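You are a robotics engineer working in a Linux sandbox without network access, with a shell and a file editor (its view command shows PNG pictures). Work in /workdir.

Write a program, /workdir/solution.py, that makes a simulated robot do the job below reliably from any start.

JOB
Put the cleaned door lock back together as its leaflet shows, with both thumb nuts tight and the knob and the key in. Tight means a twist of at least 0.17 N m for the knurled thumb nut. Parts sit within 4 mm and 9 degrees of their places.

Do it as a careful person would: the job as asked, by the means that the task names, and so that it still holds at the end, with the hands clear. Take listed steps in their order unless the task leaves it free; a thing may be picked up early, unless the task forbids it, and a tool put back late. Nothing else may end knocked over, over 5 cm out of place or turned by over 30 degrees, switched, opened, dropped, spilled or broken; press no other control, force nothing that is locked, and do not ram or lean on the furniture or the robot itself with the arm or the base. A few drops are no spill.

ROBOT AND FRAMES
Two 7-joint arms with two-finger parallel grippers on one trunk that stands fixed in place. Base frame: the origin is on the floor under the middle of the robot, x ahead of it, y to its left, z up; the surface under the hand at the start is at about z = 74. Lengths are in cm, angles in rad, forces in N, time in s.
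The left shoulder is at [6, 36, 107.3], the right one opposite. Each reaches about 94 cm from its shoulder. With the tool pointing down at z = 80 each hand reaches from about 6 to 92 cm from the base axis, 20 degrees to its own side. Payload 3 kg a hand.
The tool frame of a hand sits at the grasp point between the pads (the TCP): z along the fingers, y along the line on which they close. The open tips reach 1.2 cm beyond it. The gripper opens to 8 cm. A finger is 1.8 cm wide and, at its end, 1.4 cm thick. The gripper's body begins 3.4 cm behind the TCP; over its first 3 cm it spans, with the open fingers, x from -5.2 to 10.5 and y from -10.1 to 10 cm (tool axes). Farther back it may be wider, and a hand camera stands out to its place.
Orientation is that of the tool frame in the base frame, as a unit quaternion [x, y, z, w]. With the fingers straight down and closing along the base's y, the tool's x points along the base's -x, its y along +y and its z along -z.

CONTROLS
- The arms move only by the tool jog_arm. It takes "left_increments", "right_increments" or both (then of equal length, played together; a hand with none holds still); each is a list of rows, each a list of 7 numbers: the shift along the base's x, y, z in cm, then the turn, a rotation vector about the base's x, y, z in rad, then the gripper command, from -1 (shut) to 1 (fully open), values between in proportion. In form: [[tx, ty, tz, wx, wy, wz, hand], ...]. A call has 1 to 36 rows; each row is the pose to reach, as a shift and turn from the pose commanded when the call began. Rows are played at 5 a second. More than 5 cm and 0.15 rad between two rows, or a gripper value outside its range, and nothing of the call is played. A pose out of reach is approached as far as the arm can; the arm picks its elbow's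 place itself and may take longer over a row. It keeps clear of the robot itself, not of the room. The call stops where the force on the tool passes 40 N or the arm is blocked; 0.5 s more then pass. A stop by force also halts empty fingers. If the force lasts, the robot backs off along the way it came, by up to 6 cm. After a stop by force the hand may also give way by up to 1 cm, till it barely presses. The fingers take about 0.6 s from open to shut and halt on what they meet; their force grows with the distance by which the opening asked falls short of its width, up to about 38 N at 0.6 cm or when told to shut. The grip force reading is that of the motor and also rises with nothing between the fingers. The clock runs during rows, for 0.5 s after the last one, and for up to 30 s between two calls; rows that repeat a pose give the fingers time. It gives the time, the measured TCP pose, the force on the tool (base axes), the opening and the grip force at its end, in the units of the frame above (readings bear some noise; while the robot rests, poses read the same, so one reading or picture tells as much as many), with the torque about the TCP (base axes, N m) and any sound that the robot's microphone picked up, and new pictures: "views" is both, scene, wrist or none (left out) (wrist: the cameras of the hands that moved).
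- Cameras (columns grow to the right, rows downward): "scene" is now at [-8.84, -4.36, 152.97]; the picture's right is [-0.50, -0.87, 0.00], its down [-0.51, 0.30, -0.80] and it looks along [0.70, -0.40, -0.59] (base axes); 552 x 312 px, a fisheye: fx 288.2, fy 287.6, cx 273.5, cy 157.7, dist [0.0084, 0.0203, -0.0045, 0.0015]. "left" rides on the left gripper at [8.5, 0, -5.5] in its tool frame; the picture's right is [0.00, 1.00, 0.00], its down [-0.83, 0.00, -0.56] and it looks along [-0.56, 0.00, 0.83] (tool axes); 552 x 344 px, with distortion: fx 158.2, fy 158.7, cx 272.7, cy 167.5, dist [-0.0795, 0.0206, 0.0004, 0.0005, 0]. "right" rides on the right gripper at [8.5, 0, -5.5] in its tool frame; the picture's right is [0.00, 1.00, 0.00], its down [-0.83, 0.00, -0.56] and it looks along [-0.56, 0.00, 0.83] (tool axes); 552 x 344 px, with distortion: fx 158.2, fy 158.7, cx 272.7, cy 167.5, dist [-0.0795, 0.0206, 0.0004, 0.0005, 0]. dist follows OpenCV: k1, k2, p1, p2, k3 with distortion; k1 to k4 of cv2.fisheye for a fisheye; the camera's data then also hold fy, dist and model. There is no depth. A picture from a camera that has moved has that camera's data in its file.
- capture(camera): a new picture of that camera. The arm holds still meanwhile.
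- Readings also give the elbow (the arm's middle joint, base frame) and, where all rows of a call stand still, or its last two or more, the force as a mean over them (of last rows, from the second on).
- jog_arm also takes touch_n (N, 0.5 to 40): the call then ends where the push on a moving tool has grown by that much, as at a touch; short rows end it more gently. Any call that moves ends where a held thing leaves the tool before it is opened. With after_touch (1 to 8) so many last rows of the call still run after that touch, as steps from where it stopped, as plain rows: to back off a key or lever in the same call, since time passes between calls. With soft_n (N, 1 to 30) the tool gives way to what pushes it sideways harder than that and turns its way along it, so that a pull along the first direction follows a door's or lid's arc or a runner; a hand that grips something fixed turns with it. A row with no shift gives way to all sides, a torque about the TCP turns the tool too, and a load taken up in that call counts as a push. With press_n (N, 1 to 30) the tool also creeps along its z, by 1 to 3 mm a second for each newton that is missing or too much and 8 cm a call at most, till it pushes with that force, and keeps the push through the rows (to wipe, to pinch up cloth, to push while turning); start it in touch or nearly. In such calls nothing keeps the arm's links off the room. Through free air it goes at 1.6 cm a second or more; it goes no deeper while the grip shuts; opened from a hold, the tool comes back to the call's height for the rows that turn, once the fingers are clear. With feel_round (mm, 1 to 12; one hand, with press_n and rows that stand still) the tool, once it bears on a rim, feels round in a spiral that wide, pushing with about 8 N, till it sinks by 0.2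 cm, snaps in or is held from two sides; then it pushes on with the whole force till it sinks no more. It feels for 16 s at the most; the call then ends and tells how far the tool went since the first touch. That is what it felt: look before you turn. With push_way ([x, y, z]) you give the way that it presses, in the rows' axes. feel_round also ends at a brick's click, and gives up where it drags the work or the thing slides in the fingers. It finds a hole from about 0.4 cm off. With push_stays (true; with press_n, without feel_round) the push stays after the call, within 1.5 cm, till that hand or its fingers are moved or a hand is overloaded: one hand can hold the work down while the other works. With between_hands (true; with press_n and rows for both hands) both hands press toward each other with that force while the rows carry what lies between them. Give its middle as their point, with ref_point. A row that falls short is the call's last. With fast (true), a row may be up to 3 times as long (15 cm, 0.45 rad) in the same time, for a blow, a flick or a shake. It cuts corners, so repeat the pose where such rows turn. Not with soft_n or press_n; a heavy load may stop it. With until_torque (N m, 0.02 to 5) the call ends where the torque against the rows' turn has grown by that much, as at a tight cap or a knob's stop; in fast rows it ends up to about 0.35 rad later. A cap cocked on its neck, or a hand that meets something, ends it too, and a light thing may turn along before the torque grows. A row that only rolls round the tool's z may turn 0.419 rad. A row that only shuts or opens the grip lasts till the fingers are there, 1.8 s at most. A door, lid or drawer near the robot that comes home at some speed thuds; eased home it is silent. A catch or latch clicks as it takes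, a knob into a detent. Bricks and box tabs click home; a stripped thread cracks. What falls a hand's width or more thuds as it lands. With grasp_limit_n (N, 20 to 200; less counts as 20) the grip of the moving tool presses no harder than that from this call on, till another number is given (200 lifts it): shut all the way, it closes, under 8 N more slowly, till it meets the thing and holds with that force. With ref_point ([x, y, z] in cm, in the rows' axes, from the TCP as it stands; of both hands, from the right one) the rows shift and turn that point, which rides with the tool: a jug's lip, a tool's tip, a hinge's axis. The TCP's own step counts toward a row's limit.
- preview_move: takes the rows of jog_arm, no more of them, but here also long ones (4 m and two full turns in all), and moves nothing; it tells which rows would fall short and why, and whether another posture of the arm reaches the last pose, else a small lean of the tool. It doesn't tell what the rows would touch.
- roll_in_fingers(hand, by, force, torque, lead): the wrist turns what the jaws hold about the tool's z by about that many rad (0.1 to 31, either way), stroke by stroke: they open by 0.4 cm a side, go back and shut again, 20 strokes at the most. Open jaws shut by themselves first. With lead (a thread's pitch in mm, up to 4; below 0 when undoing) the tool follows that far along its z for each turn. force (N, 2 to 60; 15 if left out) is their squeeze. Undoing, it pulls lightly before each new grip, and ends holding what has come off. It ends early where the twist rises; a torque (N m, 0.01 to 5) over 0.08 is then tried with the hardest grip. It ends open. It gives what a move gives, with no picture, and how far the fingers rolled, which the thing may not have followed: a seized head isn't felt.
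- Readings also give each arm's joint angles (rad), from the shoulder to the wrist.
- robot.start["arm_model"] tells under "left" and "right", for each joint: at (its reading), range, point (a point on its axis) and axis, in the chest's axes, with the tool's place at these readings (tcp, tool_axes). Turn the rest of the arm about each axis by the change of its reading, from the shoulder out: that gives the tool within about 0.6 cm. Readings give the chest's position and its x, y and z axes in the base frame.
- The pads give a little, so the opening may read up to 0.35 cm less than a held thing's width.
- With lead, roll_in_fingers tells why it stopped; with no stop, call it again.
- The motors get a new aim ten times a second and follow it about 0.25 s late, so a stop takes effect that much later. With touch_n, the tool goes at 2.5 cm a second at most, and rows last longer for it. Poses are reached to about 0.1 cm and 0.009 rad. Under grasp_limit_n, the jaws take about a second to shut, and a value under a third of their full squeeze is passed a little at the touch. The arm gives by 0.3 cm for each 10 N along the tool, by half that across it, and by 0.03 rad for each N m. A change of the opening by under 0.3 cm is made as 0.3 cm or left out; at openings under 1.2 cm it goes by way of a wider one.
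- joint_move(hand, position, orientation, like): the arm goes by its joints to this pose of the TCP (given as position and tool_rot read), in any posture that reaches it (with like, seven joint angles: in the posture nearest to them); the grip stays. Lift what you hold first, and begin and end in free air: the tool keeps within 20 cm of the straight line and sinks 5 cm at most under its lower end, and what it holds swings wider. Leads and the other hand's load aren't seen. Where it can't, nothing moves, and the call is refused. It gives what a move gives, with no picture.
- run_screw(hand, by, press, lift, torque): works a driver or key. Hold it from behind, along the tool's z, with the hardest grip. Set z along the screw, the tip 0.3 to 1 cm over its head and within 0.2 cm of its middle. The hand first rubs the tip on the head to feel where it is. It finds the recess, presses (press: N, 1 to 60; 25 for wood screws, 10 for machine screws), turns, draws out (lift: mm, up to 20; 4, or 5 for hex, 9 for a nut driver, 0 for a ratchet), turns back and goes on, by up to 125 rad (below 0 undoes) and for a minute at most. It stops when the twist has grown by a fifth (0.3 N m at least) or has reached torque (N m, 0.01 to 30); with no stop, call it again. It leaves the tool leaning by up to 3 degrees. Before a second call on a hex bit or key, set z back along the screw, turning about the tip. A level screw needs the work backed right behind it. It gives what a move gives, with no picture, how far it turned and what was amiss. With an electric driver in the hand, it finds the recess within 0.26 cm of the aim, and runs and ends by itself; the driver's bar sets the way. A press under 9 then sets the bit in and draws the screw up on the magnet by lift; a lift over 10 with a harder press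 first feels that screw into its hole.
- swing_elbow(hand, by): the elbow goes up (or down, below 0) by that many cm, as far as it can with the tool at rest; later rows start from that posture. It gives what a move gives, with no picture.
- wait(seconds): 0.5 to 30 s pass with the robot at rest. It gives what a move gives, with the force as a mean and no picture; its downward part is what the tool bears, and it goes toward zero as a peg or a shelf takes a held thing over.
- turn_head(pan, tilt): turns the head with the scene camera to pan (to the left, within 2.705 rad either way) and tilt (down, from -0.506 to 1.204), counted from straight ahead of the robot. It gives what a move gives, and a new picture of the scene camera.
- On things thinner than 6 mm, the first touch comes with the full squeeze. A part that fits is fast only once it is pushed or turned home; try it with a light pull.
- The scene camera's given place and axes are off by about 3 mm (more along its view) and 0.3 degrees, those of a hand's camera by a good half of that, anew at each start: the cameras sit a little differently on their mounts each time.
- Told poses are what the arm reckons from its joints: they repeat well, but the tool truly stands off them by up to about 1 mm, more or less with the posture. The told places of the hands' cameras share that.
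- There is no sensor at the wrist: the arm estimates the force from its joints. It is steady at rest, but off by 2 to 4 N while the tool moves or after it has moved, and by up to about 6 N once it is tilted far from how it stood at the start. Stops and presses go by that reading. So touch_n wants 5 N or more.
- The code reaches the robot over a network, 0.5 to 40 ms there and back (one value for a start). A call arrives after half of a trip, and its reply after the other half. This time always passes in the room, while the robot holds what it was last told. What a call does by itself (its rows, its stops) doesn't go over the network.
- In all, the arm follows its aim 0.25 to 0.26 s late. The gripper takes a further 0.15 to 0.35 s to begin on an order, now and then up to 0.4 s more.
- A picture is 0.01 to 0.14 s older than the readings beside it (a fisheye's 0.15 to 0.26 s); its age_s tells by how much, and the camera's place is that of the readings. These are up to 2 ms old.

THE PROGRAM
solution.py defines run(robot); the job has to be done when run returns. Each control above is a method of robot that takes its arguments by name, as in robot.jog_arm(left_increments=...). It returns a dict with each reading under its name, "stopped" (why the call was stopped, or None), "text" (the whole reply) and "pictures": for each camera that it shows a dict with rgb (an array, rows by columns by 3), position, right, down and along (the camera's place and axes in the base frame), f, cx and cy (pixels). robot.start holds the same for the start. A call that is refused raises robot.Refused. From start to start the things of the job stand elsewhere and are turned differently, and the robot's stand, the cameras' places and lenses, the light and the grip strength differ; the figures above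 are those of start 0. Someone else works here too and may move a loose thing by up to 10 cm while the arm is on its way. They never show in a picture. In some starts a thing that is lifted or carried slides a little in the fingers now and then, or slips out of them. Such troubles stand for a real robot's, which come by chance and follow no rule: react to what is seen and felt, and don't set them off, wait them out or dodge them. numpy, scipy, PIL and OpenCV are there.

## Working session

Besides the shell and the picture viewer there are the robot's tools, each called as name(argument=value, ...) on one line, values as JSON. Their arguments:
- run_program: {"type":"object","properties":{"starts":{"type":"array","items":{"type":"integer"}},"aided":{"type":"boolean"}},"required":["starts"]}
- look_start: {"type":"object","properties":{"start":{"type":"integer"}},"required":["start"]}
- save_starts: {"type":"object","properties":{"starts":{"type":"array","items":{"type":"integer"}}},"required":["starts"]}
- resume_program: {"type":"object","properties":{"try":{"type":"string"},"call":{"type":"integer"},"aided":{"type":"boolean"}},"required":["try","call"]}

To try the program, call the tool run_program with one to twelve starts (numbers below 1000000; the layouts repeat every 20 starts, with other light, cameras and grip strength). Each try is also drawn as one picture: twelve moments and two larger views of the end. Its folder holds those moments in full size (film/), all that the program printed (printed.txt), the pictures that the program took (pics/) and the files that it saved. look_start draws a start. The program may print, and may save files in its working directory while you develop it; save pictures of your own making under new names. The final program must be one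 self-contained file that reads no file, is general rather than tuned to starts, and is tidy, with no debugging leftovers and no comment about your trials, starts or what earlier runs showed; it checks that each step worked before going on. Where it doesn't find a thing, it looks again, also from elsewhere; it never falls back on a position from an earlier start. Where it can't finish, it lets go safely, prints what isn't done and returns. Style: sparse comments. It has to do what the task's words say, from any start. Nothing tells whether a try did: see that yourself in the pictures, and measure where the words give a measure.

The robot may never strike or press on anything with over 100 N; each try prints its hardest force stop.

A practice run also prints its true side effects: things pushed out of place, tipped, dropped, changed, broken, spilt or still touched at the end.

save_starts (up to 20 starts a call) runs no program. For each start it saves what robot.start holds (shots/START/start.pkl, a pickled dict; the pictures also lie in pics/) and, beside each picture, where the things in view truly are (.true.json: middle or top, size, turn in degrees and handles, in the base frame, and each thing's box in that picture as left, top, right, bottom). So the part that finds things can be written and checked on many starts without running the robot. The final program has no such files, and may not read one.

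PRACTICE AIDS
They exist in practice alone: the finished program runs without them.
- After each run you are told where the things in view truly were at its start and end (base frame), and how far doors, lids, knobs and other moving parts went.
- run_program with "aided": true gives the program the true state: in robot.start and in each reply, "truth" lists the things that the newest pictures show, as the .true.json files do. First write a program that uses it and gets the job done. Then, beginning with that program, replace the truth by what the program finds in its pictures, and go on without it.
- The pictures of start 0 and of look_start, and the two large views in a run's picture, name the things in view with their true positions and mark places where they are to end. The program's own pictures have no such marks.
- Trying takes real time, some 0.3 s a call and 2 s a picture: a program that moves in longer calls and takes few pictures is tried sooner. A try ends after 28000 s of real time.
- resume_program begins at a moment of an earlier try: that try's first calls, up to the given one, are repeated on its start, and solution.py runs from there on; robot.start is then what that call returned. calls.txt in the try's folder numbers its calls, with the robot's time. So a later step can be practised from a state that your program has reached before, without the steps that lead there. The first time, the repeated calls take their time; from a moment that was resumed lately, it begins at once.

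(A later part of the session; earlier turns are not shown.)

```bash
cd /workdir; cat src/h_fitter.py; cat dev/hooks.py dev/p_debug.py dev/lg.sh dev/rec.py dev/crop.py dev/build.py
```

```text
IN_FINGERS = np.array([0.03, 0.01, 0.003, 0.002, 0.004, 0.002])
BALL_IN_FINGERS = np.array([0.03, 0.01, 0.003, 0.02, 0.02, 0.03])
SLIDING = np.array([0.2, 0.01, 0.003, 0.003, 0.1, 0.003])
ALONG_TABLE = np.array([0.1, 0.1, 1e-5, 1e-5, 1e-5, 0.01])
FEELING = ((0, 0), (0.1, 0), (-0.1, 0), (0, 0.1), (0, -0.1), (0.2, 0), (-0.2, 0))
TIGHT, PITCH = 0.25, 1.0


class Fitter(Worker):
    """Picks the parts up and puts them in."""

    def __init__(self, robot):
        super().__init__(robot)
        self.planner = Planner(self.scene, self.right, self.left)
        self.gripped = self.first_seen = None

    def grip(self, move):
        self.use(move.arm)
        arm, part, grip = move.arm, move.part, move.grip
        self.travel(move.pose @ grip.tool @ frame(-2.2 * Z), move.opening)
        pose, support = fit(part.shape, move.pose, [arm.look()], ALONG_TABLE, others=self.scene.blockers(part))
        part.sure = False
        if support < 0.15 or part.apart(pose, move.pose) > 0.5:
            raise Trouble(f"the {part.name} isn't where it was")
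        tool = pose @ grip.tool
        arm.settle(tool @ frame(-2.2 * Z), 0.08)
        bias = (arm.aim - arm.pose)[:3, 3] * [1, 1, 0]
        way = [shifted(tool @ frame(-back * Z), bias) for back in (1.8, 1.5, 1.2, 0.95, 0.75, 0.55, 0.4, 0.25, 0.12, 0)]
        arm.follow(way, touch_n=7)
        if (inv(tool) @ arm.pose)[2, 3] < -0.35:
            raise Trouble(f"the fingers met something at the {part.name}")
        arm.set_opening(0)
        if not -0.45 < arm.width - grip.width < 0.3 or arm.width < 0.2:
            raise Trouble(f"the grip on the {part.name} failed")
        self.gripped = self.in_hand = frame((inv(arm.pose) @ tool)[:3, 3] * [1, 0, 1]) @ inv(grip.holding)

    def lift(self, part):
        arm, self.held = self.arm, part
        self.first_seen = self.seen_held(arm.look(), self.scene.blockers(part))
        stop = arm.move(shifted(arm.aim, 1.6 * Z), step=0.3, rest=0, touch_n=15)
        if stop:
            raise Trouble(f"lifting the {part.name} failed: {stop}")

    def seen_held(self, view, others=()):
        """How the held part sits in the fingers, by the view alone; and how sure that is."""
        tool = view.tool
        pose, support = fit(self.held.shape, tool @ self.gripped, [view], SLIDING, tool[:3, :3], others, (6, 4, 3, 2, 1.5, 1.5))
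        return inv(tool) @ pose, support

    def check_hold(self, in_lock):
        """Finds the held part in a new picture, and the case beside it."""
        arm, part, scene = self.arm, self.held, self.scene
        view = arm.look()
        self.last_seen = seen, support = self.seen_held(view)
        slid = twist_between(self.first_seen[0], seen)
        if support < 0.5 * self.first_seen[1] or part.apart(seen, self.first_seen[0]) > 0.25 + 0.05 * part.shape.radius:
            raise Trouble(f"the {part.name} has slid in the fingers")
        play = BALL_IN_FINGERS if part.shape is KNOB else IN_FINGERS
        pose, _ = fit(part.shape, arm.pose @ self.gripped, [view], play, arm.pose[:3, :3], reaches=(3, 2, 1.5, 1.5))
        self.in_hand = inv(arm.pose) @ pose
        if in_lock:
            others = scene.things(part)[1:] + [(part.shape, pose)]
            lock, self.lock_seen = fit(CASE, scene.lock, [view], ALONG_TABLE / 5, others=others, reaches=(2.5, 1.5, 1.5))
            scene.move_lock(lock)

    def target(self, part):
        """A part's place, suited to how its neighbours lie."""
        scene = self.scene
        place, latch, follower = scene.place(part), scene.named("latch"), scene.named("follower")
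        if part.shape is SPRING:
            return place @ frame(X * (inv(scene.place(latch)) @ latch.pose)[0, 3] / 2)
        if part.shape is KNOB:
            return place @ frame(axes=turn(Z * twist_between(place, follower.nearest(follower.pose, place))[5] / 2))
        return place

    def insert(self, part, in_lock):
        """Sets the held part in at its place in the lock or in its holder, feeling about if it meets an edge."""
        arm = self.arm
        entry = part.entry if in_lock else HOLDERS.high[2]
        depth = entry + 0.35 - (part.place if in_lock else part.stand)[2, 3]
        seat = 0.45 if part.shape is NUT else -0.12

        def tool_at(height, ahead=0, aside=0, yaw=0):
            place = self.target(part) if in_lock else part.stand
            tool = place @ frame(Z * height, turn(Z * yaw)) @ inv(self.in_hand)
            return shifted(tool, unit(np.cross(tool[:3, 1], -Z)) * ahead + tool[:3, 1] * aside)

        self.travel(tool_at(max(depth + 0.7, 3.2)))
        self.check_hold(in_lock)
        self.step(tool_at(depth), 0.3)
        for yaw, offset in itertools.product(rad([0, 8, -8] if part.shape is KNOB else [0]), FEELING):
            self.check_hold(in_lock)
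            arm.settle(tool_at(depth, *offset, yaw))
            above = arm.aim
            self.step(shifted(above, Z * (tool_at(seat) - above)[2, 3]), 0.09, 9)
            self.short = (arm.pose - tool_at(0))[2, 3]
            if self.short < seat + 0.42:
                return
            self.step(above, 0.4, 20)
        raise Trouble(f"the {part.name} doesn't go in")

    def step(self, tool, step, force=7):
        """Goes straight to a pose or to a touch on the way, with the part still in the fingers."""
        stop = self.arm.move(tool, step, touch_n=force)
        if self.arm.width < 0.2 or "left the tool" in (stop or ""):
            raise Trouble(f"the {self.held.name} slipped out")

    def set_down(self, goal):
        tool = goal @ inv(self.in_hand)
        self.travel(shifted(tool, 1.2 * Z))
        self.step(tool, 0.1, 6)

    def let_go(self, part, slack):
        arm = self.arm
        part.pose, self.held = arm.pose @ self.in_hand, None
        arm.set_opening(max(1.5, arm.width + 0.1 + 2 * slack))
        arm.move(arm.aim @ frame(-2.5 * Z), step=0.5, rest=0)

    def screw(self, part):
        """Runs the nut down its stud, and tells whether it then takes the twist that counts as tight."""
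        arm, self.held = self.arm, None
        for _ in range(5):
            stop = arm.roll(by=30, torque=TIGHT, lead=PITCH)
            if stop:
                break
        if "torque" not in (stop or ""):
            return False
        arm.set_opening(0)
        slack, start = arm.torque[2], arm.aim
        self.trace = [arm.torque[2]]
        for _ in range(8):
            arm.move(arm.aim @ frame(axes=turn(Z * 0.03)), rest=2)
            self.trace.append(arm.torque[2])
            if abs(arm.torque[2] - slack) > 0.2:
                break
        return True

    def verify(self, part):
        """Looks whether the part sits in its place, and the others still do."""
        scene = self.scene
        views = self.look_round(apply(scene.place(part), part.shape.centre))
        yaws = rad(np.arange(0, -41, -5) if part.shape is NUT else [0])
        scene.track_lock(views, [twisted(scene.lock, np.r_[0, 0, 0, Z * yaw], part.centre) for yaw in yaws])
        self.checks = []
        for other in [part] + [other for other in scene.parts if other.fitted]:
            place = scene.place(other)
            pose, support = max((fit(other.shape, guess, views, others=scene.blockers(other)) for guess in (other.pose, place)), key=SCORE)
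            self.checks.append((other, other.nearest(pose, place), support))
            if other is part:
                part.pose = pose
                part.fitted = support > 0.25 and part.apart(pose, place) < 0.5

    def carry_out(self, move):
        part = move.part
        self.grip(move)
        self.lift(part)
        if move.goal is None:
            part.astray = True
            self.insert(part, True)
            if part.shape is NUT:
                self.screw(part)
            self.let_go(part, 0.22 + 0.6 * (part.entry > 2.3))
            self.verify(part)
        elif move.goal is part.stand:
            self.insert(part, False)
            self.let_go(part, 0.8)
        else:
            self.set_down(move.goal)
            self.let_go(part, 0.5)

    def recover(self):
        """Lays down what the hand still holds, and gets the hand clear."""
        arm, part = self.arm, self.held
        if part is not None and arm.width > 0.2:
            try:
                part.pose = arm.pose @ self.in_hand
                if part.tall and part.pose[2, 2] > 0.9 and not self.over_stand:
                    self.insert(part, False)
                else:
                    self.set_down(self.planner.putting_down(part, self.in_hand, arm))
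                return self.let_go(part, 0.6)
            except Trouble as trouble:
                print(trouble)
        if part is not None:
            pose = arm.pose @ self.in_hand
            part.pose, part.astray, self.held = shifted(pose, -Z * pose[2, 3]), True, None
        if arm.aim[2, 3] < TALLEST:
            arm.set_opening(max(arm.opening, arm.width + 0.6 * (arm.width > 0.2)))
            arm.move(arm.aim @ frame(-2.5 * Z), step=0.5)

    over_stand = False

    def install(self, part):
        wanted = part
        for _ in range(12):
            move = None
            try:
                if not wanted.sure:
                    self.find(wanted)
                move = self.planner.next_move(part)
                wanted = move.part
                if wanted.sure:
                    wanted = part
                    self.carry_out(move)
                if part.fitted:
                    return
            except Trouble as trouble:
                print(trouble)
                wanted, part.sure = part, False
                if move:
                    self.planner.distrust(move)
                self.recover()
        raise Trouble(f"the {part.name} is not in its place")


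def run(robot):
    fitter = Fitter(robot)
    try:
        fitter.begin()
        fitter.survey()
        for part in fitter.scene.parts:
            fitter.install(part)
        fitter.park(fitter.arm)
    except Trouble as trouble:
        print(trouble)
def _c(v): return '['+' '.join(('%.2f'%x).replace('0.','.').replace('-.00','0').replace('.00','0') for x in v)+']'
def _t(t): return _c(t[:3])+'('+' '.join('%.0f'%x for x in np.degrees(t[3:])).replace('-0','0')+')'
_wrap(Worker,'calibrate',lambda s,r,b:f"{s.arm.side} origin {_show(s.arm.origin)} mount {_t(twist_between(HOME,s.arm.mount))}")
_wrap(Worker,'survey',lambda s,r,b,*a:' '.join(f"{p.name[:3]}:{p.merit:.2f}@{p.centre[0]:.0f},{p.centre[1]:.0f}" for p in s.scene.loose))
_wrap(Scene,'inspect',lambda s,r,b,p,v,a=False:f"v{v[0].index} {p.name} {'ASTRAY ' if a else ''}{r[1]:.2f} {_show(r[0])} {_true(p,apply(r[0],p.shape.centre))}")
_gone=Scene.gone
def _g(s,p,v):
    r=_gone(s,p,v)
    if r: log('GONE',p.name,_true(p))
    return r
Scene.gone=_g
_wrap(Planner,'next_move',lambda s,r,b,p:f"{r.arm.side} {r.part.name} cost {r.cost:.1f} open {r.opening:.1f} lean {np.degrees(angle((r.pose@r.grip.tool)[:3,2],-Z)):.0f} -> {'lock' if r.goal is None else _show(r.goal)}")
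_wrap(Fitter,'grip',lambda s,r,b,m:f"{m.part.name} w {s.arm.width:.2f}/{m.grip.width} F {_ST['grip']} hold {_c((s.in_hand@m.grip.holding)[:3,3])}")
def _inh(s,p,q=None):
    q=s.gripped if q is None else q; return _t(np.r_[apply(p,s.held.shape.centre)-apply(q,s.held.shape.centre),rotvec(p@inv(q))])
_wrap(Fitter,'lift',lambda s,r,b,p:f"v{len(_REC)-1} {s.first_seen[1]:.2f} {_inh(s,s.first_seen[0])}")
_wrap(Fitter,'seen_held',lambda s,r,b,v,o=None:None if o else f"v{v.index} {r[1]:.2f} slid {_inh(s,r[0],s.first_seen[0])} {s.held.apart(r[0],s.first_seen[0]):.2f}")
_wrap(Fitter,'check_hold',lambda s,r,b,i:f"{_inh(s,s.in_hand)} lock {getattr(s,'lock_seen',0):.2f} {_t(twist_between(b,s.scene.lock))}",lambda s,i:s.scene.lock)
_wrap(Fitter,'step',lambda s,r,b,t,st,f=7:f"down to {(s.arm.pose-t)[2,3]:.2f} F {_c(s.arm.force)}" if st<.2 else None)
_wrap(Fitter,'insert',lambda s,r,b,p,i:f"{p.name} short {s.short:.2f}")
_wrap(Fitter,'screw',lambda s,r,b,p:f"{r} z {s.arm.pose[2,3]-b:.2f} now {((s.arm.pose@s.in_hand)-s.scene.place(p))[2,3]:.2f} {_c(getattr(s,'trace',[]))}",lambda s,p:s.arm.pose[2,3])
def _off(s,o,pose): P=s.scene.place(o); return _t(np.r_[apply(pose,o.shape.centre)-apply(P,o.shape.centre),rotvec(pose@inv(P))])
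_wrap(Fitter,'verify',lambda s,r,b,p:f"v{len(_REC)-3} {p.name} {'OK' if p.fitted else 'BAD'} {s.checks[0][2]:.2f} {_off(s,p,s.checks[0][1])} lock {s.scene.support:.2f} {_t(twist_between(HOME,s.scene.lock))} {_true(p)}\n      others "+' '.join(f"{o.name[:3]} {u:.2f}{_off(s,o,q)}" for o,q,u in s.checks[1:] if u>0))
_wrap(Fitter,'recover',lambda s,r,b:'')
# dev wrapper: logs steps, keeps all views
import pickle,time,traceback,sys
np.set_printoptions(precision=2,suppress=True,linewidth=200)
_LOG=open('log.txt','w'); _REC=[]; _ST={'n':0,'tag':'','truth':{},'t':0,'F':None}
def log(*a): print(f"[{_ST['n']} {_ST['t']:.0f}s]",*a,file=_LOG,flush=True)
def _show(pose): return f"{pose[:3,3]} yaw {np.degrees(np.arctan2(pose[1,0],pose[0,0])):.1f} tilt {np.degrees(angle(pose[:3,2],Z)):.1f}"
def _tw(t): return f"{t[:3]} {np.degrees(t[3:]).round(1)}"
_NAMES={'brass latch bolt':'latch','brass follower':'follower','coil spring':'spring','blued dead bolt':'dead bolt','brass lever':'brass lever','copper lever':'copper lever','black lock cover':'cover','brass door knob':'knob','old door key':'key','knurled thumb nut':'nut'}
def _true(part,near=None):
    F=_ST['F']; c=[t for t in _ST['truth'].get('last',[]) if _NAMES.get(t['name'],'?') in part.name and 'size' in t]
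    if not c: return 'no truth'
    near=part.centre if near is None else near
    t=min(c,key=lambda t:np.linalg.norm(apply(inv(F.right.origin),t['centre'])-near))
    return f"true-est {apply(inv(F.right.origin),t['centre'])-near} yaw {(t.get('yaw',0)+270)%360-180:.0f} tilt {t.get('tilt',0)}"
class _Robot:
    def __init__(s,r): s._r=r; s.start=r.start; s.Refused=r.Refused
    def __getattr__(s,k):
        f=getattr(s._r,k)
        def call(**kw):
            _ST['n']+=1; o=f(**kw); _ST['t']=o.get('time_s',_ST['t'])
            _ST['grip']=o.get('right_grasp_force',_ST.get('grip'))
            if o.get('truth'): _ST['truth']['last']=o['truth']
            if o.get('stopped') or k=='roll_in_fingers' or 'out of reach' in o['text'] or 'sound' in o['text'].lower() or 'feel_round' in kw: log('   !',k,' '.join(l for l in o['text'].split('\n') if not l.startswith(('left_','right_','time_s','chest','head','right joints','left joints'))).split('; the commanded pose')[0].replace('the force on the tool changed by as much as was asked','TOUCH')[:420])
            return o
        return call
def _wrap(cls,name,after=None,before=None):
    f=getattr(cls,name)
    def g(s,*a,**k):
        old=_ST['tag']; _ST['tag']=old+'/'+name; b=before(s,*a,**k) if before else None; t=time.process_time()
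        try: r=f(s,*a,**k)
        except Trouble as e: log(name,'TROUBLE',e); raise
        finally: _ST['tag']=old
        m=after(s,r,b,*a,**k)
        if m is not None: log(name,m,f'({time.process_time()-t:.0f}s)' if time.process_time()-t>6 else '')
        return r
    setattr(cls,name,g)
_look=Arm.look
def _l(s):
    v=_look(s); F=_ST['F']
    _REC.append(dict(n=_ST['n'],tag=_ST['tag'],side=s.side,pose=s.told,w=s.width,origin=s.origin,mount=s.mount,joints=s.joints,truth=_ST['truth'].get('last'),
        pic=dict(rgb=cv2.imencode('.png',v.rgb)[1],dist=v.lens,f=v.focal[0],fy=v.focal[1],cx=v.middle[0],cy=v.middle[1],position=v.told[:3,3],right=v.told[:3,0],down=v.told[:3,1],along=v.told[:3,2]),
        parts=[(p.pose,p.fitted) for p in F.scene.parts],lock=F.scene.lock,gripped=F.gripped,held=F.held and F.held.name,in_hand=F.in_hand))
    v.index=len(_REC)-1; return v
Arm.look=_l
_init=Worker.__init__
def _i(s,r): _init(s,r); _ST['F']=s
Worker.__init__=_i
HOOKS
_run=run
def run(robot):
    try: _run(_Robot(robot))
    except Exception: log(traceback.format_exc()); print(traceback.format_exc()[-600:])
    log('END'); pickle.dump(dict(views=_REC,around=np.packbits(_ST['F'].scene.around)),open('rec.pkl','wb'))
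#!/bin/bash
# usage: lg.sh run [from-regex] [to-regex] [exclude-regex]
f=$(ls -d /workdir/runs/*$1* | tail -1)/log.txt
sed -n "/${2:-.}/,/${3:-END}/p" $f | grep -v -E "${4:-^$}" | sed -E 's/jog_arm stopped in row ([0-9]+) \(right hand\): TOUCH/T\1/; s/ [0-9]+s\]/]/; s/ +/ /g; s/true-est/te/; s/-0\.0 /0 /g; s/the right arm was stopped on its way/WAY/' | cut -c1-${W:-200}
import sys,time; sys.path.insert(0,'dev')
from lib import *
class Rec:
    def __init__(s,name):
        s.dir=sorted(glob.glob(f'runs/*{name}*'))[-1]; s.d=load(s.dir+'/rec.pkl'); s.r=s.d['views']
    def arm(s,i):
        a=FakeArm(s.r[i]['side']); a.origin,a.mount=s.r[i]['origin'],s.r[i]['mount']; return a
    def view(s,i,arm=None):
        r=s.r[i]; pic=dict(r['pic']); pic['rgb']=cv2.imdecode(pic['rgb'],1)
        v=view_of(dict(r,pic=pic),arm or s.arm(i)); v.rec=r; return v
    def views(s,ii,at=None):
        a=s.arm(ii[-1] if at is None else at); return [s.view(i,a) for i in ii]
    def scene(s,i):
        S=Scene()
        for p,(pose,f) in zip(S.parts,s.r[i]['parts']): p.pose,p.fitted=pose,f
        if 'lock' in s.r[i]: S.lock=s.r[i]['lock']
        S.mark_surroundings(np.unpackbits(s.d['around'])[:np.prod(Heights.SIZE)].reshape(Heights.SIZE)>0)
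        return S
    def find(s,tag): return [i for i,r in enumerate(s.r) if tag in r['tag']]
def part(S,n): return [p for p in S.parts if p.name.startswith(n)][0]
def robot_stub(n=0):
    class R: start=load(f'shots/{n}/start.pkl'); Refused=Exception
    return R
def bright(im): return (255*(im/255.)**.75).astype(np.uint8)
from rec import *
# usage: crop.py run k half_w half_h per idx[@x,y,z]... ; default centre = tool point
R=Rec(sys.argv[1]); k=float(sys.argv[2]); w,h,per=map(int,sys.argv[3:6]); ims=[]
for a in sys.argv[6:]:
    i,*at=a.split('@'); v=R.view(int(i)); p=np.array(eval(at[0]),float) if at else apply(v.tool,[0,0,1.2])
    m=np.clip(v.project(p),[w,h],[551-w,343-h]); im=bright(up(cv2.getRectSubPix(v.rgb,(2*w,2*h),tuple(map(float,m))),k)).copy(); cv2.putText(im,i,(3,14),0,.5,(255,0,0),1); ims.append(im)
save('tmp/a.png',sheet(ims,per))
# usage: build.py [debug] [extra dev files appended]
import sys,glob
src=''.join(open(f).read() for f in sorted(glob.glob('/workdir/src/*.py')))
for f in sys.argv[1:]:
    src+='\n\n'+(open('/workdir/dev/p_debug.py').read().replace('HOOKS',open('/workdir/dev/hooks.py').read()) if f=='debug' else open(f).read())
open('/workdir/solution.py','w').write(src); compile(src,'s','exec'); print(src.count('\n'),'lines')
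```

```bash
cd /workdir; W=170 dev/lg.sh 013_start22 | awk -F'[][]' '$2>560' | head -90
```

```text
[561] grip cover w 2.78/2.78 F 22.1 hold [.04 0 .03] 
[563] lift v149 0.45 [.02 .01 0](0 0 0) 
[567] seen_held v150 0.41 slid [-.02 -.04 0](1 -3 0) 0.38 
[567] check_hold [-.04 -.01 0](0 0 0) lock 0.11 [0 0 0](0 0 0) 
[569] seen_held v151 0.38 slid [.07 -.02 0](0 -3 1) 0.27 
[569] check_hold [-.03 .02 0](0 0 0) lock 0.39 [0 .02 0](0 0 0) 
[574] ! T10
[574] step down to 0.99 F [.90 -.40 -2.20] 
[576] seen_held v152 0.42 slid [-.02 -.03 0](1 -2 0) 0.24 
[576] check_hold [-.03 .01 0](0 0 0) lock 0.45 [0 .01 0](0 0 0) 
[581] ! T10
[581] step down to 1.05 F [20 -1.90 -2.90] 
[583] seen_held v153 0.31 slid [-.03 -.04 0](1 -1 0) 0.13 
[583] check_hold [-.01 0 0](0 0 0) lock 0.42 [0 .01 0](0 0 0) 
[586] ! T15
[586] step down to 0.59 F [1.80 -.40 -2.20] 
[588] seen_held v154 0.21 slid [-.07 -.02 0](1 1 0) 0.16 
[588] check_hold TROUBLE the cover has slid in the fingers
[588] insert TROUBLE the cover has slid in the fingers
[593] ! T11
[593] step down to 0.30 F [2.90 .80 -3.30] 
[595] recover 
[602] inspect v155 cover 0.97 [ -0.17 -10.97 0.16] yaw -176.4 tilt 2.4 te [-0.07 0.07 0.05] yaw -176 tilt 3 
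[602] next_move right cover cost 0.1 open 4.6 lean 2 -> lock 
[609] grip cover w 2.78/2.78 F 22.3 hold [-.01 0 .02] 
[611] lift v159 0.60 [.02 -.02 0](0 0 0) 
[615] seen_held v160 0.44 slid [.15 .04 0](0 2 0) 0.32 
[615] check_hold [.04 .01 0](0 0 0) lock 0.31 [.01 .02 0](0 0 0) 
[617] seen_held v161 0.45 slid [.16 .05 0](0 2 0) 0.32 
[617] check_hold [.03 .01 0](0 0 0) lock 0.29 [.02 -.01 0](0 0 0) 
[622] ! T17
[622] step down to 0.27 F [2.50 .10 -3.50] 
[622] insert cover short 0.15 
[631] verify v162 cover OK 0.53 [-.04 -.05 .19](0 2 0) lock 0.51 [.79 .05 0](0 0 -2) te [0.02 0.13 0.02] yaw -2 tilt 1
[637] inspect v165 first nut 1.06 [21.5 10.9 -0. ] yaw 23.9 tilt 0.0 te [ 0. 0.08 -0.04] yaw -60 tilt 0 
[637] next_move right first nut cost 1.8 open 2.9 lean 0 -> lock 
[643] grip first nut w 2.32/2.38 F 22.1 hold [.01 0 -.03] 
[645] lift v169 0.47 [-.06 .01 0](0 -1 0) 
[648] seen_held v170 0.53 slid [.03 0 0](0 0 0) 0.04 
[648] check_hold [-.01 .01 0](0 0 0) lock 0.62 [.03 -.05 0](0 0 0) 
[650] seen_held v171 0.41 slid [-.02 0 0](0 -3 0) 0.06 
[650] check_hold [-.01 .01 0](0 0 0) lock 0.68 [.02 -.02 0](0 0 0) 
[655] ! T7
[655] step down to 0.23 F [1.30 -1.70 .60] 
[655] insert first nut short 0.68 
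[656] ! roll_in_fingers fingers rolled: 19.548 strokes: 7
[657] ! roll_in_fingers fingers rolled: 15.83 strokes: 7
[658] ! roll_in_fingers fingers rolled: 0.017 strokes: 2 stopped: the twist at the wrist rose to the torque asked for
[661] screw True z -0.40 now 0.28 [.26 .35 .02] 
[670] verify v172 first nut OK 0.60 [-.03 -.01 .03](2 2 4) lock 0.62 [1.03 .03 0](0 0 -3) te [0.04 0.1 0.05] yaw 74 tilt 0
[676] inspect v175 second nut 1.06 [-10.78 -3.2 -0.1 ] yaw -98.7 tilt 3.7 te [0.03 0.08 0.06] yaw 7 tilt 0 
[676] next_move right second nut cost 1.9 open 2.9 lean 4 -> lock 
[683] grip second nut w 2.32/2.38 F 22.2 hold [.04 0 -.04] 
[685] lift v179 0.59 [-.06 -.02 0](0 -2 0) 
[689] seen_held v180 0.55 slid [.18 .01 0](0 0 0) 0.18 
[689] check_hold [.09 -.01 0](0 0 0) lock 0.74 [0 -.03 0](0 0 0) 
[691] seen_held v181 0.63 slid [.24 .01 0](0 0 0) 0.24 
[691] check_hold [.11 -.01 0](0 0 0) lock 0.67 [-.01 0 0](0 0 0) 
[696] ! T5
[696] step down to 0.30 F [2.30 -1.20 -.40] 
[696] insert second nut short 0.75 
[697] ! roll_in_fingers fingers rolled: 17.453 strokes: 7
[698] ! roll_in_fingers fingers rolled: 17.104 strokes: 8 stopped: the twist at the wrist rose to the torque asked for
[700] screw True z -0.37 now 0.37 [-.01 .31] 
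[709] verify v182 second nut OK 0.63 [.36 -.07 .08](0 -3 -6) lock 0.43 [1.02 -.12 0](0 0 -2) te [0. 0.14 0. ] yaw -79 tilt 0
[720] inspect v185 key 0.85 [22.61 3.2 0. ] yaw 178.8 tilt 0.0 te [-0.02 0.18 0.01] yaw 0 tilt 0 
[720] next_move right key cost 0.0 open 2.2 lean 0 -> lock 
[726] grip key w 0.49/0.44 F 22.0 hold [0 0 0] 
[728] lift v189 0.39 [-.11 .02 0](0 4 0) 
[728] insert TROUBLE the right arm can't reach that far
[732] seen_held v190 0.53 slid [-.03 -.06 0](0 -4 0) 0.25 
[732] check_hold [-.01 -.04 0](0 0 0) lock 0.67 [0 0 0](0 0 0) 
[734] seen_held v191 0.53 slid [0 -.06 0](-1 -5 0) 0.28 
[734] check_hold [-.02 -.04 0](0 0 0) lock 0.67 [0 0 0](0 0 0) 
[740] ! T7
[740] step down to 1.51 F [2.30 1.10 1.20] 
[742] seen_held v192 0.48 slid [-.07 -.07 0](-1 -4 0) 0.30 
[742] check_hold [-.01 -.05 0](0 0 0) lock 0.67 [0 0 0](0 0 0) 
[748] ! T7
[748] step down to 1.51 F [1.40 -10 10] 
[750] seen_held v193 0.40 slid [-.02 -.09 0](-1 -3 0) 0.23 
[750] check_hold [-.01 -.02 0](0 0 0) lock 0.67 [0 0 0](0 0 0) 
[756] ! T7
[756] step down to 1.53 F [1.90 0 .30] 
[758] seen_held v194 0.47 slid [-.04 -.08 0](-1 -3 0) 0.23 
[758] check_hold [-.02 -.04 0](0 0 0) lock 0.67 [0 0 0](0 0 0) 
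[764] ! T7
[764] step down to 1.50 F [2.20 -2.50 1.60] 
[766] seen_held v195 0.51 slid [-.07 -.07 0](-1 -3 0) 0.26 
[766] check_hold [-.01 -.05 0](0 0 0) lock 0.67 [0 0 0](0 0 0) 
```

```bash
cd /workdir; W=170 dev/lg.sh 013_start32 | head -220
```

```text
[25] ! T12
[25] calibrate right origin [48. -6.45 74.9 ] yaw -90.0 tilt 0.0 mount [-.03 -.09 .16](0 0 0) (7s)
[44] survey dea:0.99@-16,-17 bra:1.29@15,-6 cop:1.27@15,-12 lat:1.14@2,-14 fol:0.98@-5,9 spr:0.82@-10,-12 cov:1.21@-18,6 fir:1.07@25,-18 sec:0.99@18,8 key:0.91@23,3 kno:1
[50] inspect v16 dead bolt 1.01 [-15.72 -16.53 0. ] yaw -101.3 tilt 0.0 te [-0.02 -0. 0.02] yaw -101 tilt 0 
[50] next_move right dead bolt cost 1.8 open 3.1 lean 0 -> lock 
[57] grip dead bolt w 2.59/2.56 F 24.3 hold [.05 0 .01] 
[59] lift v20 0.42 [.02 -.02 0](0 1 0) 
[62] seen_held v21 0.47 slid [-.13 .01 0](0 -1 0) 0.18 
[62] check_hold [0 -.01 0](0 0 0) lock 0.70 [-.03 -.01 0](0 0 0) 
[64] seen_held v22 0.56 slid [-.03 .01 0](0 -1 0) 0.11 
[64] check_hold [.02 -.01 0](0 0 0) lock 0.72 [-.02 -.01 0](0 0 0) 
[68] step down to 0.10 F [1.40 10 30] 
[68] insert dead bolt short -0.02 
[79] verify v23 dead bolt OK 0.66 [-.04 0 .06](0 0 0) lock 0.52 [-.02 -.07 0](0 0 0) te [-0. 0.06 -0.03] yaw 0 tilt 0
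 others 
[87] inspect v26 brass lever 1.18 [15.03 -6.07 1. ] yaw -0.1 tilt 0.0 te [0.04 0.08 0.03] yaw 0 tilt 0 
[87] next_move right brass lever cost 1.0 open 7.6 lean 0 -> lock 
[93] grip brass lever w 5.69/5.76 F 24.2 hold [.02 0 -.01] 
[95] lift v30 0.68 [0 .02 0](0 0 0) 
[99] seen_held v31 0.65 slid [-.04 0 0](0 -2 0) 0.06 
[99] check_hold [-.01 .01 0](0 0 0) lock 0.50 [.07 .12 0](0 0 0) 
[101] seen_held v32 0.71 slid [-.02 -.01 0](0 -2 0) 0.04 
[101] check_hold [0 .01 0](0 0 0) lock 0.53 [.02 0 0](0 0 0) 
[103] step down to 0.23 F [1.10 -2.10 8.10] 
[103] insert brass lever short 0.11 
[112] verify v33 brass lever OK 0.66 [.02 -.06 .05](0 0 0) lock 0.55 [-.09 0 0](0 0 0) te [ 0.02 0.05 -0.02] yaw 0 tilt 0
 others dea 0.59[-.04 -.01 0](1 0 1) 
[118] inspect v36 copper lever 1.30 [ 15.1 -11.99 1. ] yaw -0.2 tilt 0.0 te [-0.03 -0. 0.03] yaw 0 tilt 0 
[118] next_move right copper lever cost 0.0 open 4.4 lean 0 -> lock 
[124] grip copper lever w 2.48/2.56 F 24.2 hold [.01 0 0] 
[126] lift v40 0.68 [-.09 -.02 0](0 0 0) 
[129] seen_held v41 0.62 slid [-.05 0 0](0 -1 0) 0.06 
[129] check_hold [-.10 -.02 0](0 0 0) lock 0.59 [-.02 -.05 0](0 0 0) 
[131] seen_held v42 0.62 slid [-.04 0 0](0 -1 0) 0.06 
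[131] check_hold [-.09 -.02 0](0 0 0) lock 0.52 [.01 .01 0](0 0 0) 
[136] ! T13
[136] step down to 0.27 F [3.50 .30 2.40] 
[136] insert copper lever short 0.15 
[145] verify v43 copper lever OK 0.63 [.02 -.01 .04](0 0 0) lock 0.53 [-.17 -.09 0](0 0 0) te [0.11 0.09 0.02] yaw 0 tilt 0
 others dea 0.57[-.04 0 .06](0 0 1) bra 0.61[-.01 .04 .19](9 1 -1) 
[151] inspect v46 latch 1.06 [ 1.48 -13.93 0. ] yaw -79.3 tilt 0.0 te [0.08 0.12 0.02] yaw -80 tilt 0 
[151] next_move right latch cost 0.0 open 2.6 lean 0 -> lock 
[159] grip latch w 0.76/0.8 F 23.9 hold [-.01 0 -.01] 
[161] lift v50 0.37 [.07 -.02 0](0 -1 0) 
[167] seen_held v51 0.49 slid [.16 .01 0](0 1 0) 0.20 
[167] check_hold [.01 -.01 0](0 0 0) lock 0.52 [.04 0 0](0 0 0) 
[169] seen_held v52 0.45 slid [.12 .01 0](0 1 0) 0.14 
[169] check_hold [.01 -.01 0](0 0 0) lock 0.51 [.02 -.02 0](0 0 0) 
[174] ! T17
[174] step down to 1.32 F [10 .30 2.20] 
[176] seen_held v53 0.22 slid [-.11 .01 0](0 2 0) 0.26 
[176] check_hold [-.03 0 0](0 0 0) lock 0.52 [-.02 .03 0](0 0 0) 
[181] ! T16
[181] step down to 1.36 F [-.20 .10 2.70] 
[183] seen_held v54 0.28 slid [-.20 .02 0](0 0 0) 0.21 
[183] check_hold [-.05 0 0](0 0 0) lock 0.54 [.02 .01 0](0 0 0) 
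[188] ! T17
[188] step down to 1.32 F [1.70 .60 1.70] 
[190] seen_held v55 0.28 slid [-.23 .02 0](0 0 0) 0.24 
[190] check_hold [.02 .01 0](0 0 0) lock 0.53 [-.01 0 0](0 0 0) 
[196] step down to 0.18 F [.70 -.20 5.90] 
[196] insert latch short 0.06 
[205] verify v56 latch OK 0.64 [-.19 -.01 .21](0 -1 0) lock 0.49 [-.15 -.09 0](0 0 0) te [ 0.09 0.09 -0.08] yaw -1 tilt 2
 others dea 0.53[-.04 .01 .09](0 -1 0) bra 0.56[-.04 .08 .25](2 2 0) cop 0.66[-.02 .02 .13](-2 -1 0) 
[215] inspect v59 follower 0.95 [-5.54 8.56 0. ] yaw -159.9 tilt 0.0 te [0.08 0.04 0.01] yaw 19 tilt 0 
[215] next_move right follower cost 0.0 open 3.4 lean 0 -> lock 
[221] grip follower w 1.58/1.64 F 23.8 hold [.04 0 -.03] 
[223] lift v63 0.33 [-.09 -.02 0](0 -4 0) 
[227] seen_held v64 0.64 slid [.12 .02 0](0 3 0) 0.16 
[227] check_hold [.03 0 0](0 0 0) lock 0.52 [.06 .07 0](0 0 0) 
[229] seen_held v65 0.48 slid [.06 .02 0](0 2 0) 0.08 
[229] check_hold [.01 .01 0](0 0 0) lock 0.43 [.01 .04 0](0 0 0) 
[234] ! T16
[234] step down to 0.35 F [1.40 1.70 20] 
[234] insert follower short 0.23 
[245] verify v66 follower OK 0.52 [-.02 -.02 -.02](-1 -2 -3) lock 0.48 [-.11 -.01 0](0 0 0) te [-0.04 0.04 0.03] yaw 179 tilt 0
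 others dea 0.57[-.04 -.02 .03](1 0 0) bra 0.59[.01 .03 -.22](7 -5 -1) cop 0.38[.01 .03 -.05](2 -2 -1) lat 0.65[-.14 -.06 .17](1 -2 -1) 
[251] inspect v69 spring 0.90 [ -9.89 -11.66 0.01] yaw 13.1 tilt 1.1 te [ 0.04 0.06 -0.01] yaw -167 tilt 0 
[251] next_move right spring cost 0.0 open 3.0 lean 1 -> lock 
[257] grip spring w 1.08/1.16 F 23.7 hold [.01 0 .01] 
[259] lift v73 0.71 [.08 0 0](0 2 0) 
[262] seen_held v74 0.63 slid [-.01 0 0](0 -1 0) 0.04 
[262] check_hold [.03 0 0](0 0 0) lock 0.47 [-.01 -.03 0](0 0 0) 
[264] seen_held v75 0.63 slid [-.03 0 0](0 -1 0) 0.05 
[264] check_hold [.01 0 0](0 0 0) lock 0.30 [.02 0 0](0 0 0) 
[266] ! T15
[266] step down to 0.43 F [1.80 0 2.20] 
[268] seen_held v76 0.46 slid [-.03 -.01 0](0 -2 0) 0.06 
[268] check_hold [.02 -.01 0](0 0 0) lock 0.32 [.01 .02 0](0 0 0) 
[273] ! T16
[273] step down to 0.42 F [1.40 1.40 3.10] 
[273] insert spring short 0.30 
[283] verify v77 spring OK 0.46 [-.14 -.03 .07](-3 3 3) lock 0.47 [-.14 .04 0](0 0 0) te [ 0.01 0.17 -0.07] yaw -180 tilt 22
 others dea 0.51[-.05 -.03 -.19](-2 -2 1) bra 0.64[-.06 .25 .39](-9 7 -5) cop 0.66[-.04 .28 .27](-8 3 -5) lat 0.64[-.17 -.02 .38](-1 1 0) fol 0.51[-.06 .04 .02](0 0 1) 
[291] inspect v80 cover 1.06 [-18.09 6.45 1. ] yaw 0 tilt 0.0 te [ 0.13 0.04 -0. ] yaw 0 tilt 0 
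[291] next_move right cover cost 0.0 open 4.6 lean 0 -> lock 
[299] grip cover w 2.77/2.78 F 23.9 hold [.05 0 .01] 
[301] lift v84 0.66 [0 -.02 0](0 0 0) 
[304] seen_held v85 0.20 slid [.20 .02 0](0 -4 0) 0.46 
[304] check_hold TROUBLE the cover has slid in the fingers
[304] insert TROUBLE the cover has slid in the fingers
[307] ! T14
[307] step down to 0.19 F [-.40 2.10 -1.30] 
[309] recover 
[318] inspect v86 cover 0.79 [ -0.02 -11.05 0. ] yaw 1.1 tilt 0.0 te [0.17 0.05 0.2 ] yaw 1 tilt 3 
[318] next_move right cover cost 0.0 open 4.6 lean 0 -> lock 
[325] grip cover w 2.77/2.78 F 23.9 hold [.04 0 .09] 
[327] lift v90 0.57 [.04 0 0](0 -1 -1) 
[330] seen_held v91 0.45 slid [.01 .01 0](0 0 0) 0.04 
[330] check_hold [.04 .01 0](0 0 0) lock 0.84 [.04 .10 0](0 0 0) 
[332] seen_held v92 0.50 slid [.02 .01 0](0 0 0) 0.03 
[332] check_hold [.03 .01 0](0 0 0) lock 0.62 [-.01 .01 0](0 0 0) 
[337] ! T18
[337] step down to 0.26 F [1.30 .70 -.80] 
[337] insert cover short 0.14 
[346] verify v93 cover OK 0.48 [-.03 .02 .11](0 0 0) lock 0.54 [-.12 .15 0](0 0 1) te [ 0. -0.07 -0.01] yaw 1 tilt 0
 others dea 0.77[0 .06 .05](0 -1 1) bra 0.80[.51 .19 -.16](18 11 12) lat 0.70[-.09 .21 .19](1 -2 2) fol 0.78[-.17 -.18 .10](-13 18 -4) spr 1.00[-.13 -.03 .07](2 5 0) 
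[353] inspect v96 first nut 0.93 [ 24.75 -17.55 -0. ] yaw 136.0 tilt 0.0 te [ 0.01 -0.03 -0.05] yaw -109 tilt 0 
[353] next_move right first nut cost 0.4 open 4.2 lean 10 -> [ 6. -14. 0.03] yaw 180.0 tilt 0.0 
[355] ! jog_arm right hand out of reach, approached as far as the arm can: row 13 (row 13: joint 4 at its end (1 is at the shoulder); short by 0.6 cm and 0.07 rad)
[355] grip TROUBLE WAY: out of reach
[355] recover 
[365] inspect v99 first nut 1.06 [ 24.74 -17.64 -0. ] yaw 135.2 tilt 0.0 te [ 0.02 0.06 -0.05] yaw -109 tilt 0 
[365] next_move right first nut cost 0.6 open 4.2 lean 16 -> [ 6. -14. 0.03] yaw 0 tilt 0.0 
[367] ! jog_arm right hand out of reach, approached as far as the arm can: row 17 (row 17: joint 4, 7 at its end (1 is at the shoulder); short by 0.5 cm and 0.035 rad)
[372] grip first nut w 2.30/2.38 F 23.9 hold [-.02 0 -.01] 
[374] lift v103 0.34 [-.18 -.01 0](0 -4 0) 
[378] step down to 0.07 F [1.10 -.40 1.30] 
[389] inspect v104 first nut 1.03 [ 5.92 -13.98 -0. ] yaw -8.0 tilt 0.0 te [ 0.04 -0.01 -0.05] yaw 116 tilt 0 
[389] next_move right first nut cost 0.0 open 4.2 lean 0 -> lock 
[392] ! jog_arm right hand out of reach, approached as far as the arm can: row 13 (row 13: joint 3, 7 at its end (1 is at the shoulder); short by 0.3 cm and 0.087 rad)
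[393] ! jog_arm right hand out of reach, approached as far as the arm can: row 4 (row 4: joint 3, 7 at its end (1 is at the shoulder); short by 0.6 cm and 0.035 rad)
[393] grip TROUBLE WAY: out of reach
[393] recover 
[406] inspect v107 first nut 0.95 [ 5.84 -14.05 -0. ] yaw 8.8 tilt 0.0 te [ 0.11 0.05 -0.05] yaw 116 tilt 0 
[406] next_move right first nut cost 0.0 open 4.2 lean 0 -> lock 
[412] grip first nut w 2.34/2.38 F 24.2 hold [-.06 0 -.01] 
[414] lift v111 0.62 [.01 -.01 0](0 1 0) 
[418] seen_held v112 0.43 slid [.14 .01 0](0 -2 0) 0.17 
[418] check_hold [.03 -.01 0](0 0 0) lock 0.49 [-.07 -.06 0](0 0 0) 
[420] seen_held v113 0.49 slid [.05 0 0](0 -2 0) 0.08 
[420] check_hold [.04 -.01 0](0 0 0) lock 0.55 [0 0 0](0 0 0) 
[423] ! T6
[423] step down to 0.18 F [2.40 .30 2.70] 
[423] insert first nut short 0.63 
[424] ! roll_in_fingers fingers rolled: 21.118 strokes: 7
[425] ! roll_in_fingers fingers rolled: 15.708 strokes: 6
[426] ! roll_in_fingers fingers rolled: 1.623 strokes: 4 stopped: the twist at the wrist rose to the torque asked for
[428] screw True z -0.29 now 0.34 [.10 .38] 
[437] verify v114 first nut OK 0.57 [0 -.03 .11](-2 -3 -7) lock 0.54 [-.01 .13 0](0 0 1) te [-0.04 -0.05 -0.04] yaw 59 tilt 0
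 others dea 0.71[-.01 0 .06](0 -1 1) lat 0.59[-.04 .08 .04](2 -1 1) fol 0.63[-.06 -.01 -.09](1 -2 0) cov 0.49[.03 .03 .04](0 0 0) 
[444] inspect v117 second nut 0.99 [18.46 8.44 -0. ] yaw -127.1 tilt 0.0 te [-0.02 -0.03 -0.05] yaw 3 tilt 0 
[444] next_move right second nut cost 0.4 open 4.2 lean 11 -> [ 6. -11. 0.03] yaw -150.0 tilt 0.0 
[450] grip second nut w 2.27/2.38 F 24.4 hold [-.02 0 .04] 
[452] lift v121 0.64 [.01 0 0](0 -1 0) 
[456] step down to 0.01 F [1.20 .50 2.80] 
[465] inspect v122 second nut 1.06 [ 6.01 -10.96 -0.08] yaw 134.9 tilt 3.1 te [ 0.02 -0. 0.03] yaw -20 tilt 0 
[465] next_move right second nut cost 0.1 open 4.2 lean 3 -> lock 
[471] grip second nut w 2.30/2.38 F 23.7 hold [-.02 0 .06] 
[473] lift v126 0.76 [-.10 0 0](0 3 0) 
[476] seen_held v127 0.65 slid [.12 0 0](0 0 0) 0.13 
[476] check_hold [.04 0 0](0 0 0) lock 0.63 [-.04 -.08 0](0 0 0) 
[478] seen_held v128 0.59 slid [.16 -.01 0](0 0 0) 0.16 
[478] check_hold [0 -.01 0](0 0 0) lock 0.64 [-.01 .01 0](0 0 0) 
[483] ! T8
[483] step down to 0.14 F [-.60 .50 .80] 
[483] insert second nut short 0.59 
[484] ! roll_in_fingers fingers rolled: 16.057 strokes: 6
[485] ! roll_in_fingers fingers rolled: 15.708 strokes: 6
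[486] ! roll_in_fingers fingers rolled: 6.266 strokes: 9
[487] ! roll_in_fingers fingers rolled: 3.752 strokes: 4 stopped: the twist at the wrist rose to the torque asked for
[492] screw True z -0.18 now 0.41 [.08 .04 .15 .24 .35] 
[503] verify v129 second nut OK 0.57 [.01 -.02 .09](-1 -2 7) lock 0.55 [.01 -.05 0](0 0 -1) te [-0.01 0. -0.02] yaw -5 tilt 0
 others dea 0.72[-.01 -.03 -.20](2 1 0) bra 0.13[10 -.54 .80](-25 -14 3) cop 0.11[.28 .32 .53](-16 -13 26) lat 0.68[.03 .17 .02](2 -1 1) fol 0.86[.08 .04 .18](-44 33 -10)
[514] inspect v132 key 0.92 [22.67 3.27 0. ] yaw -0.7 tilt 0.0 te [-0.02 0.04 0. ] yaw 0 tilt 0 
[514] next_move right key cost 0.0 open 2.2 lean 0 -> lock 
[522] grip key w 0.50/0.44 F 23.4 hold [-.01 0 .01] 
[524] lift v136 0.47 [-.05 -.01 0](0 1 0) 
[528] seen_held v137 0.52 slid [-.02 -.01 0](0 -1 0) 0.08 
[528] check_hold [-.02 -.02 0](0 0 0) lock 0.49 [-.04 -.09 0](0 0 0) 
[530] seen_held v138 0.54 slid [.03 .01 0](0 -1 0) 0.12 
[530] check_hold [0 0 0](0 0 0) lock 0.53 [-.02 .02 0](0 0 0) 
[536] step down to 0.12 F [2.30 -1.20 3.50] 
[536] insert key short -0.00 
[546] verify v139 key OK 0.45 [-.06 .02 0](0 0 -2) lock 0.44 [-.05 -.13 0](0 0 -1) te [0.16 0.07 0. ] yaw -2 tilt 0
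 others dea 0.69[.05 -.12 .20](-3 -3 -1) bra 0.71[.01 -.30 .04](-12 1 0) cop 0.59[.02 -.05 .01](0 0 0) lat 0.47[0 .08 .44](-1 -5 1) fol 0.90[.53 -.36 -1.49](3 34 1) cov 0
[553] inspect v142 knob 1.10 [14.73 3.1 0.43] yaw 1.9 tilt 1.7 te [ 0.1 0.12 -0.16] yaw 0 tilt 0 
[553] next_move right knob cost 0.1 open 6.2 lean 2 -> lock 
[560] grip knob w 4.28/4.4 F 24.3 hold [.07 0 .05] 
[562] lift v146 0.47 [-.02 0 0](0 0 0) 
[566] seen_held v147 0.41 slid [-.03 .02 0](0 2 0) 0.12 
[566] check_hold [-.03 .02 0](-2 1 0) lock 0.51 [-.01 -.02 0](0 0 0) 
[568] seen_held v148 0.42 slid [.05 .02 0](0 1 0) 0.09 
[568] check_hold [.01 .02 0](-2 1 0) lock 0.51 [-.01 -.01 0](0 0 0) 
[574] step down to 0.19 F [.30 1.70 6.10] 
[574] insert knob short 0.07 
[582] verify v149 knob OK 0.49 [-.07 -.01 .09](0 1 8) lock 0.52 [-.06 -.14 0](0 0 -1) te [ 0.12 0.01 -0.17] yaw -4 tilt 0
 others dea 0.76[.04 -.01 .21](1 -2 0) lat 0.47[.08 .05 .62](5 2 0) cov 0.54[.01 .04 .14](0 1 0) fir 0.83[-.04 .02 .19](-5 0 -3) sec 0.66[0 -.01 .10](0 -3 -2) key 0.59[0 
[584] END
```

```bash
cd /workdir; ls -ld --time-style=full-iso runs/01* | cut -c30-; ls -l --time-style=full-iso runs/013_start32 | head -20 | cut -c25-; ls -l --time-style=full-iso solution.py; df -h . | tail -1; du -sh runs; cat dev/tplan.py dev/lib.py
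```

```text
 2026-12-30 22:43:09.065332449 +0000 runs/010_start20
 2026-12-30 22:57:21.613368408 +0000 runs/011_start22
 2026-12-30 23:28:59.305448450 +0000 runs/012_start22
 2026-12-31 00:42:46.017635161 +0000 runs/013_start22
 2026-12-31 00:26:39.605594399 +0000 runs/013_start29
 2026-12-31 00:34:56.697615366 +0000 runs/013_start32

    11697 1970-01-01 00:00:00.000000000 +0000 calls.txt
     4096 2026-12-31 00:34:56.625615363 +0000 film
  1324899 1970-01-01 00:00:00.000000000 +0000 film.png
    15331 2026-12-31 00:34:24.369614002 +0000 log.txt
    12288 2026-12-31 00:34:17.574703366 +0000 pics
      136 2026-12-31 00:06:34.673543577 +0000 printed.txt
 43203206 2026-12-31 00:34:24.401614004 +0000 rec.pkl
    90555 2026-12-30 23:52:13.744903064 +0000 solution.py
-rw-r--r-- 1 agent agent 90555 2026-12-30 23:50:42.425447877 +0000 solution.py
/dev/vda        252G  2.8G   79G   4% /
1.4G	runs
from rec import *
def scene(n):
    poses,around,origin=load(f'tmp/scene{n}.pkl'); S=Scene(); S.mark_surroundings(around)
    for p,q in zip(S.parts,poses): p.pose=q
    R=robot_stub(n%20); A,L=Arm(R,'right'),Arm(R,'left'); A.origin=L.origin=origin
    return S,Planner(S,A,L)
def lean(t): return np.degrees(np.arccos(-np.clip(t[2,2],-1,1)))
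if __name__=='__main__':
  for n in map(int,sys.argv[1:]):
    S,P=scene(n); t0=time.time(); out=[]
    for p in S.parts:
        for k in range(5):
            try: m=P.next_move(p)
            except Trouble as e: out.append(f'**{p.name} FAIL {p.centre.round(0)}'); m=None; break
            tight='' if m.opening>min(7.99,m.grip.width+1.7) else '~' if m.opening>m.grip.width+.9 else '~~'
            l=lean(m.pose@m.grip.tool); x=f"{tight}{f'L{l:.0f}' if l>3 else ''}{f':{m.cost:.1f}' if m.cost>.1 else ''}"
            if m.goal is None: out.append(p.name[:3]+x); break
            g=m.part.righted(m.goal); tl=np.degrees(angle(g[:3,2],Z))
            out.append(f"[{m.arm.side[0]} {m.part.name[:3]}{x}>{apply(g,m.part.shape.centre)[:2].round(0)}{f't{tl:.0f}' if tl>1 else ''}]")
            m.part.pose=g if tl>30 else frame(g[:3,3]*[1,1,m.part.shape is KNOB],aligning(g[:3,2],Z)@g[:3,:3])
        else: out.append('**LOOP')
        p.pose,p.fitted=p.place,True
    print(n,' '.join(out),'%.0fs'%(time.time()-t0),flush=True)
import glob,os
_d=os.path.dirname(os.path.abspath(__file__))
for _f in sorted(glob.glob(_d+'/../src/*.py')): exec(compile(open(_f).read(),_f,'exec'))
import pickle
def load(f): return pickle.load(open(f,'rb'))
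def save(f,im): cv2.imwrite(f,np.ascontiguousarray(im[...,::-1]) if im.ndim==3 else im)
def up(im,k): return cv2.resize(im,None,fx=k,fy=k,interpolation=cv2.INTER_CUBIC)
def sheet(ims,per):
    h=max(i.shape[0] for i in ims); w=max(i.shape[1] for i in ims)
    ims=[np.pad(i,((0,h-i.shape[0]),(0,w-i.shape[1]),(0,0))) for i in ims]; ims+=[ims[0]*0]*(-len(ims)%per)
    return np.vstack([np.hstack(ims[i:i+per]) for i in range(0,len(ims),per)])
np.set_printoptions(precision=3,suppress=True,linewidth=160)
class FakeArm:
    def __init__(s,side='right'): s.mount=np.eye(4); s.side=side; s.origin=np.eye(4)
def view_of(rec,arm):
    arm.told=rec['pose'] if 'pose' in rec else frame(rec['p'],rec['R']); arm.width=rec['w']
    v=View(rec['pic'],arm); v.truth=rec.get('truth'); return v
def overlay(v,items,half=(45,35),k=4,others=(),at=None):
    """items: [(shape,pose)]"""
    m=np.round(v.project(apply(items[0][1],items[0][0].centre) if at is None else at)); m=np.clip(m,0,[551,343])
    im=up(cv2.getRectSubPix(v.rgb,(2*half[0],2*half[1]),(m[0]+.5,m[1]+.5)),k); im=(255*(im/255.)**.75).astype(np.uint8)
    for (shape,pose),c in zip(items,[(255,0,0),(0,255,255),(255,0,255),(0,255,0)]*5):
        pts,_=v.outline(shape,pose,[o for o in list(others)+list(items) if o[1] is not pose])
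        for p in v.project(apply(pose,pts))[::2]:
            cv2.circle(im,tuple(np.int32(((p-m-.5+np.array(half))*k-.5+k/2-k/2)*16)),9,c,-1,cv2.LINE_AA,4)
    return im
def show(pose):
    z=pose[:3,2]; return f"{pose[:3,3]} yaw {np.degrees(np.arctan2(pose[1,0],pose[0,0])):.1f} tilt {np.degrees(angle(z,Z)):.1f}"
def bright(im): return (255*(im/255.)**.75).astype(np.uint8)
```

```bash
cd /workdir; python dev/crop.py 013_start22 5 40 35 4 185@22.6,3.2,2.5 186@22.6,3.2,2.5 187@22.6,3.2,2.5 188@22.6,3.2,2.5 189@22.6,3.2,3 190@22.6,3.2,3.5 191@22.6,3.2,3.5 192@22.6,3.2,3.5
```

```text
(no output)
```

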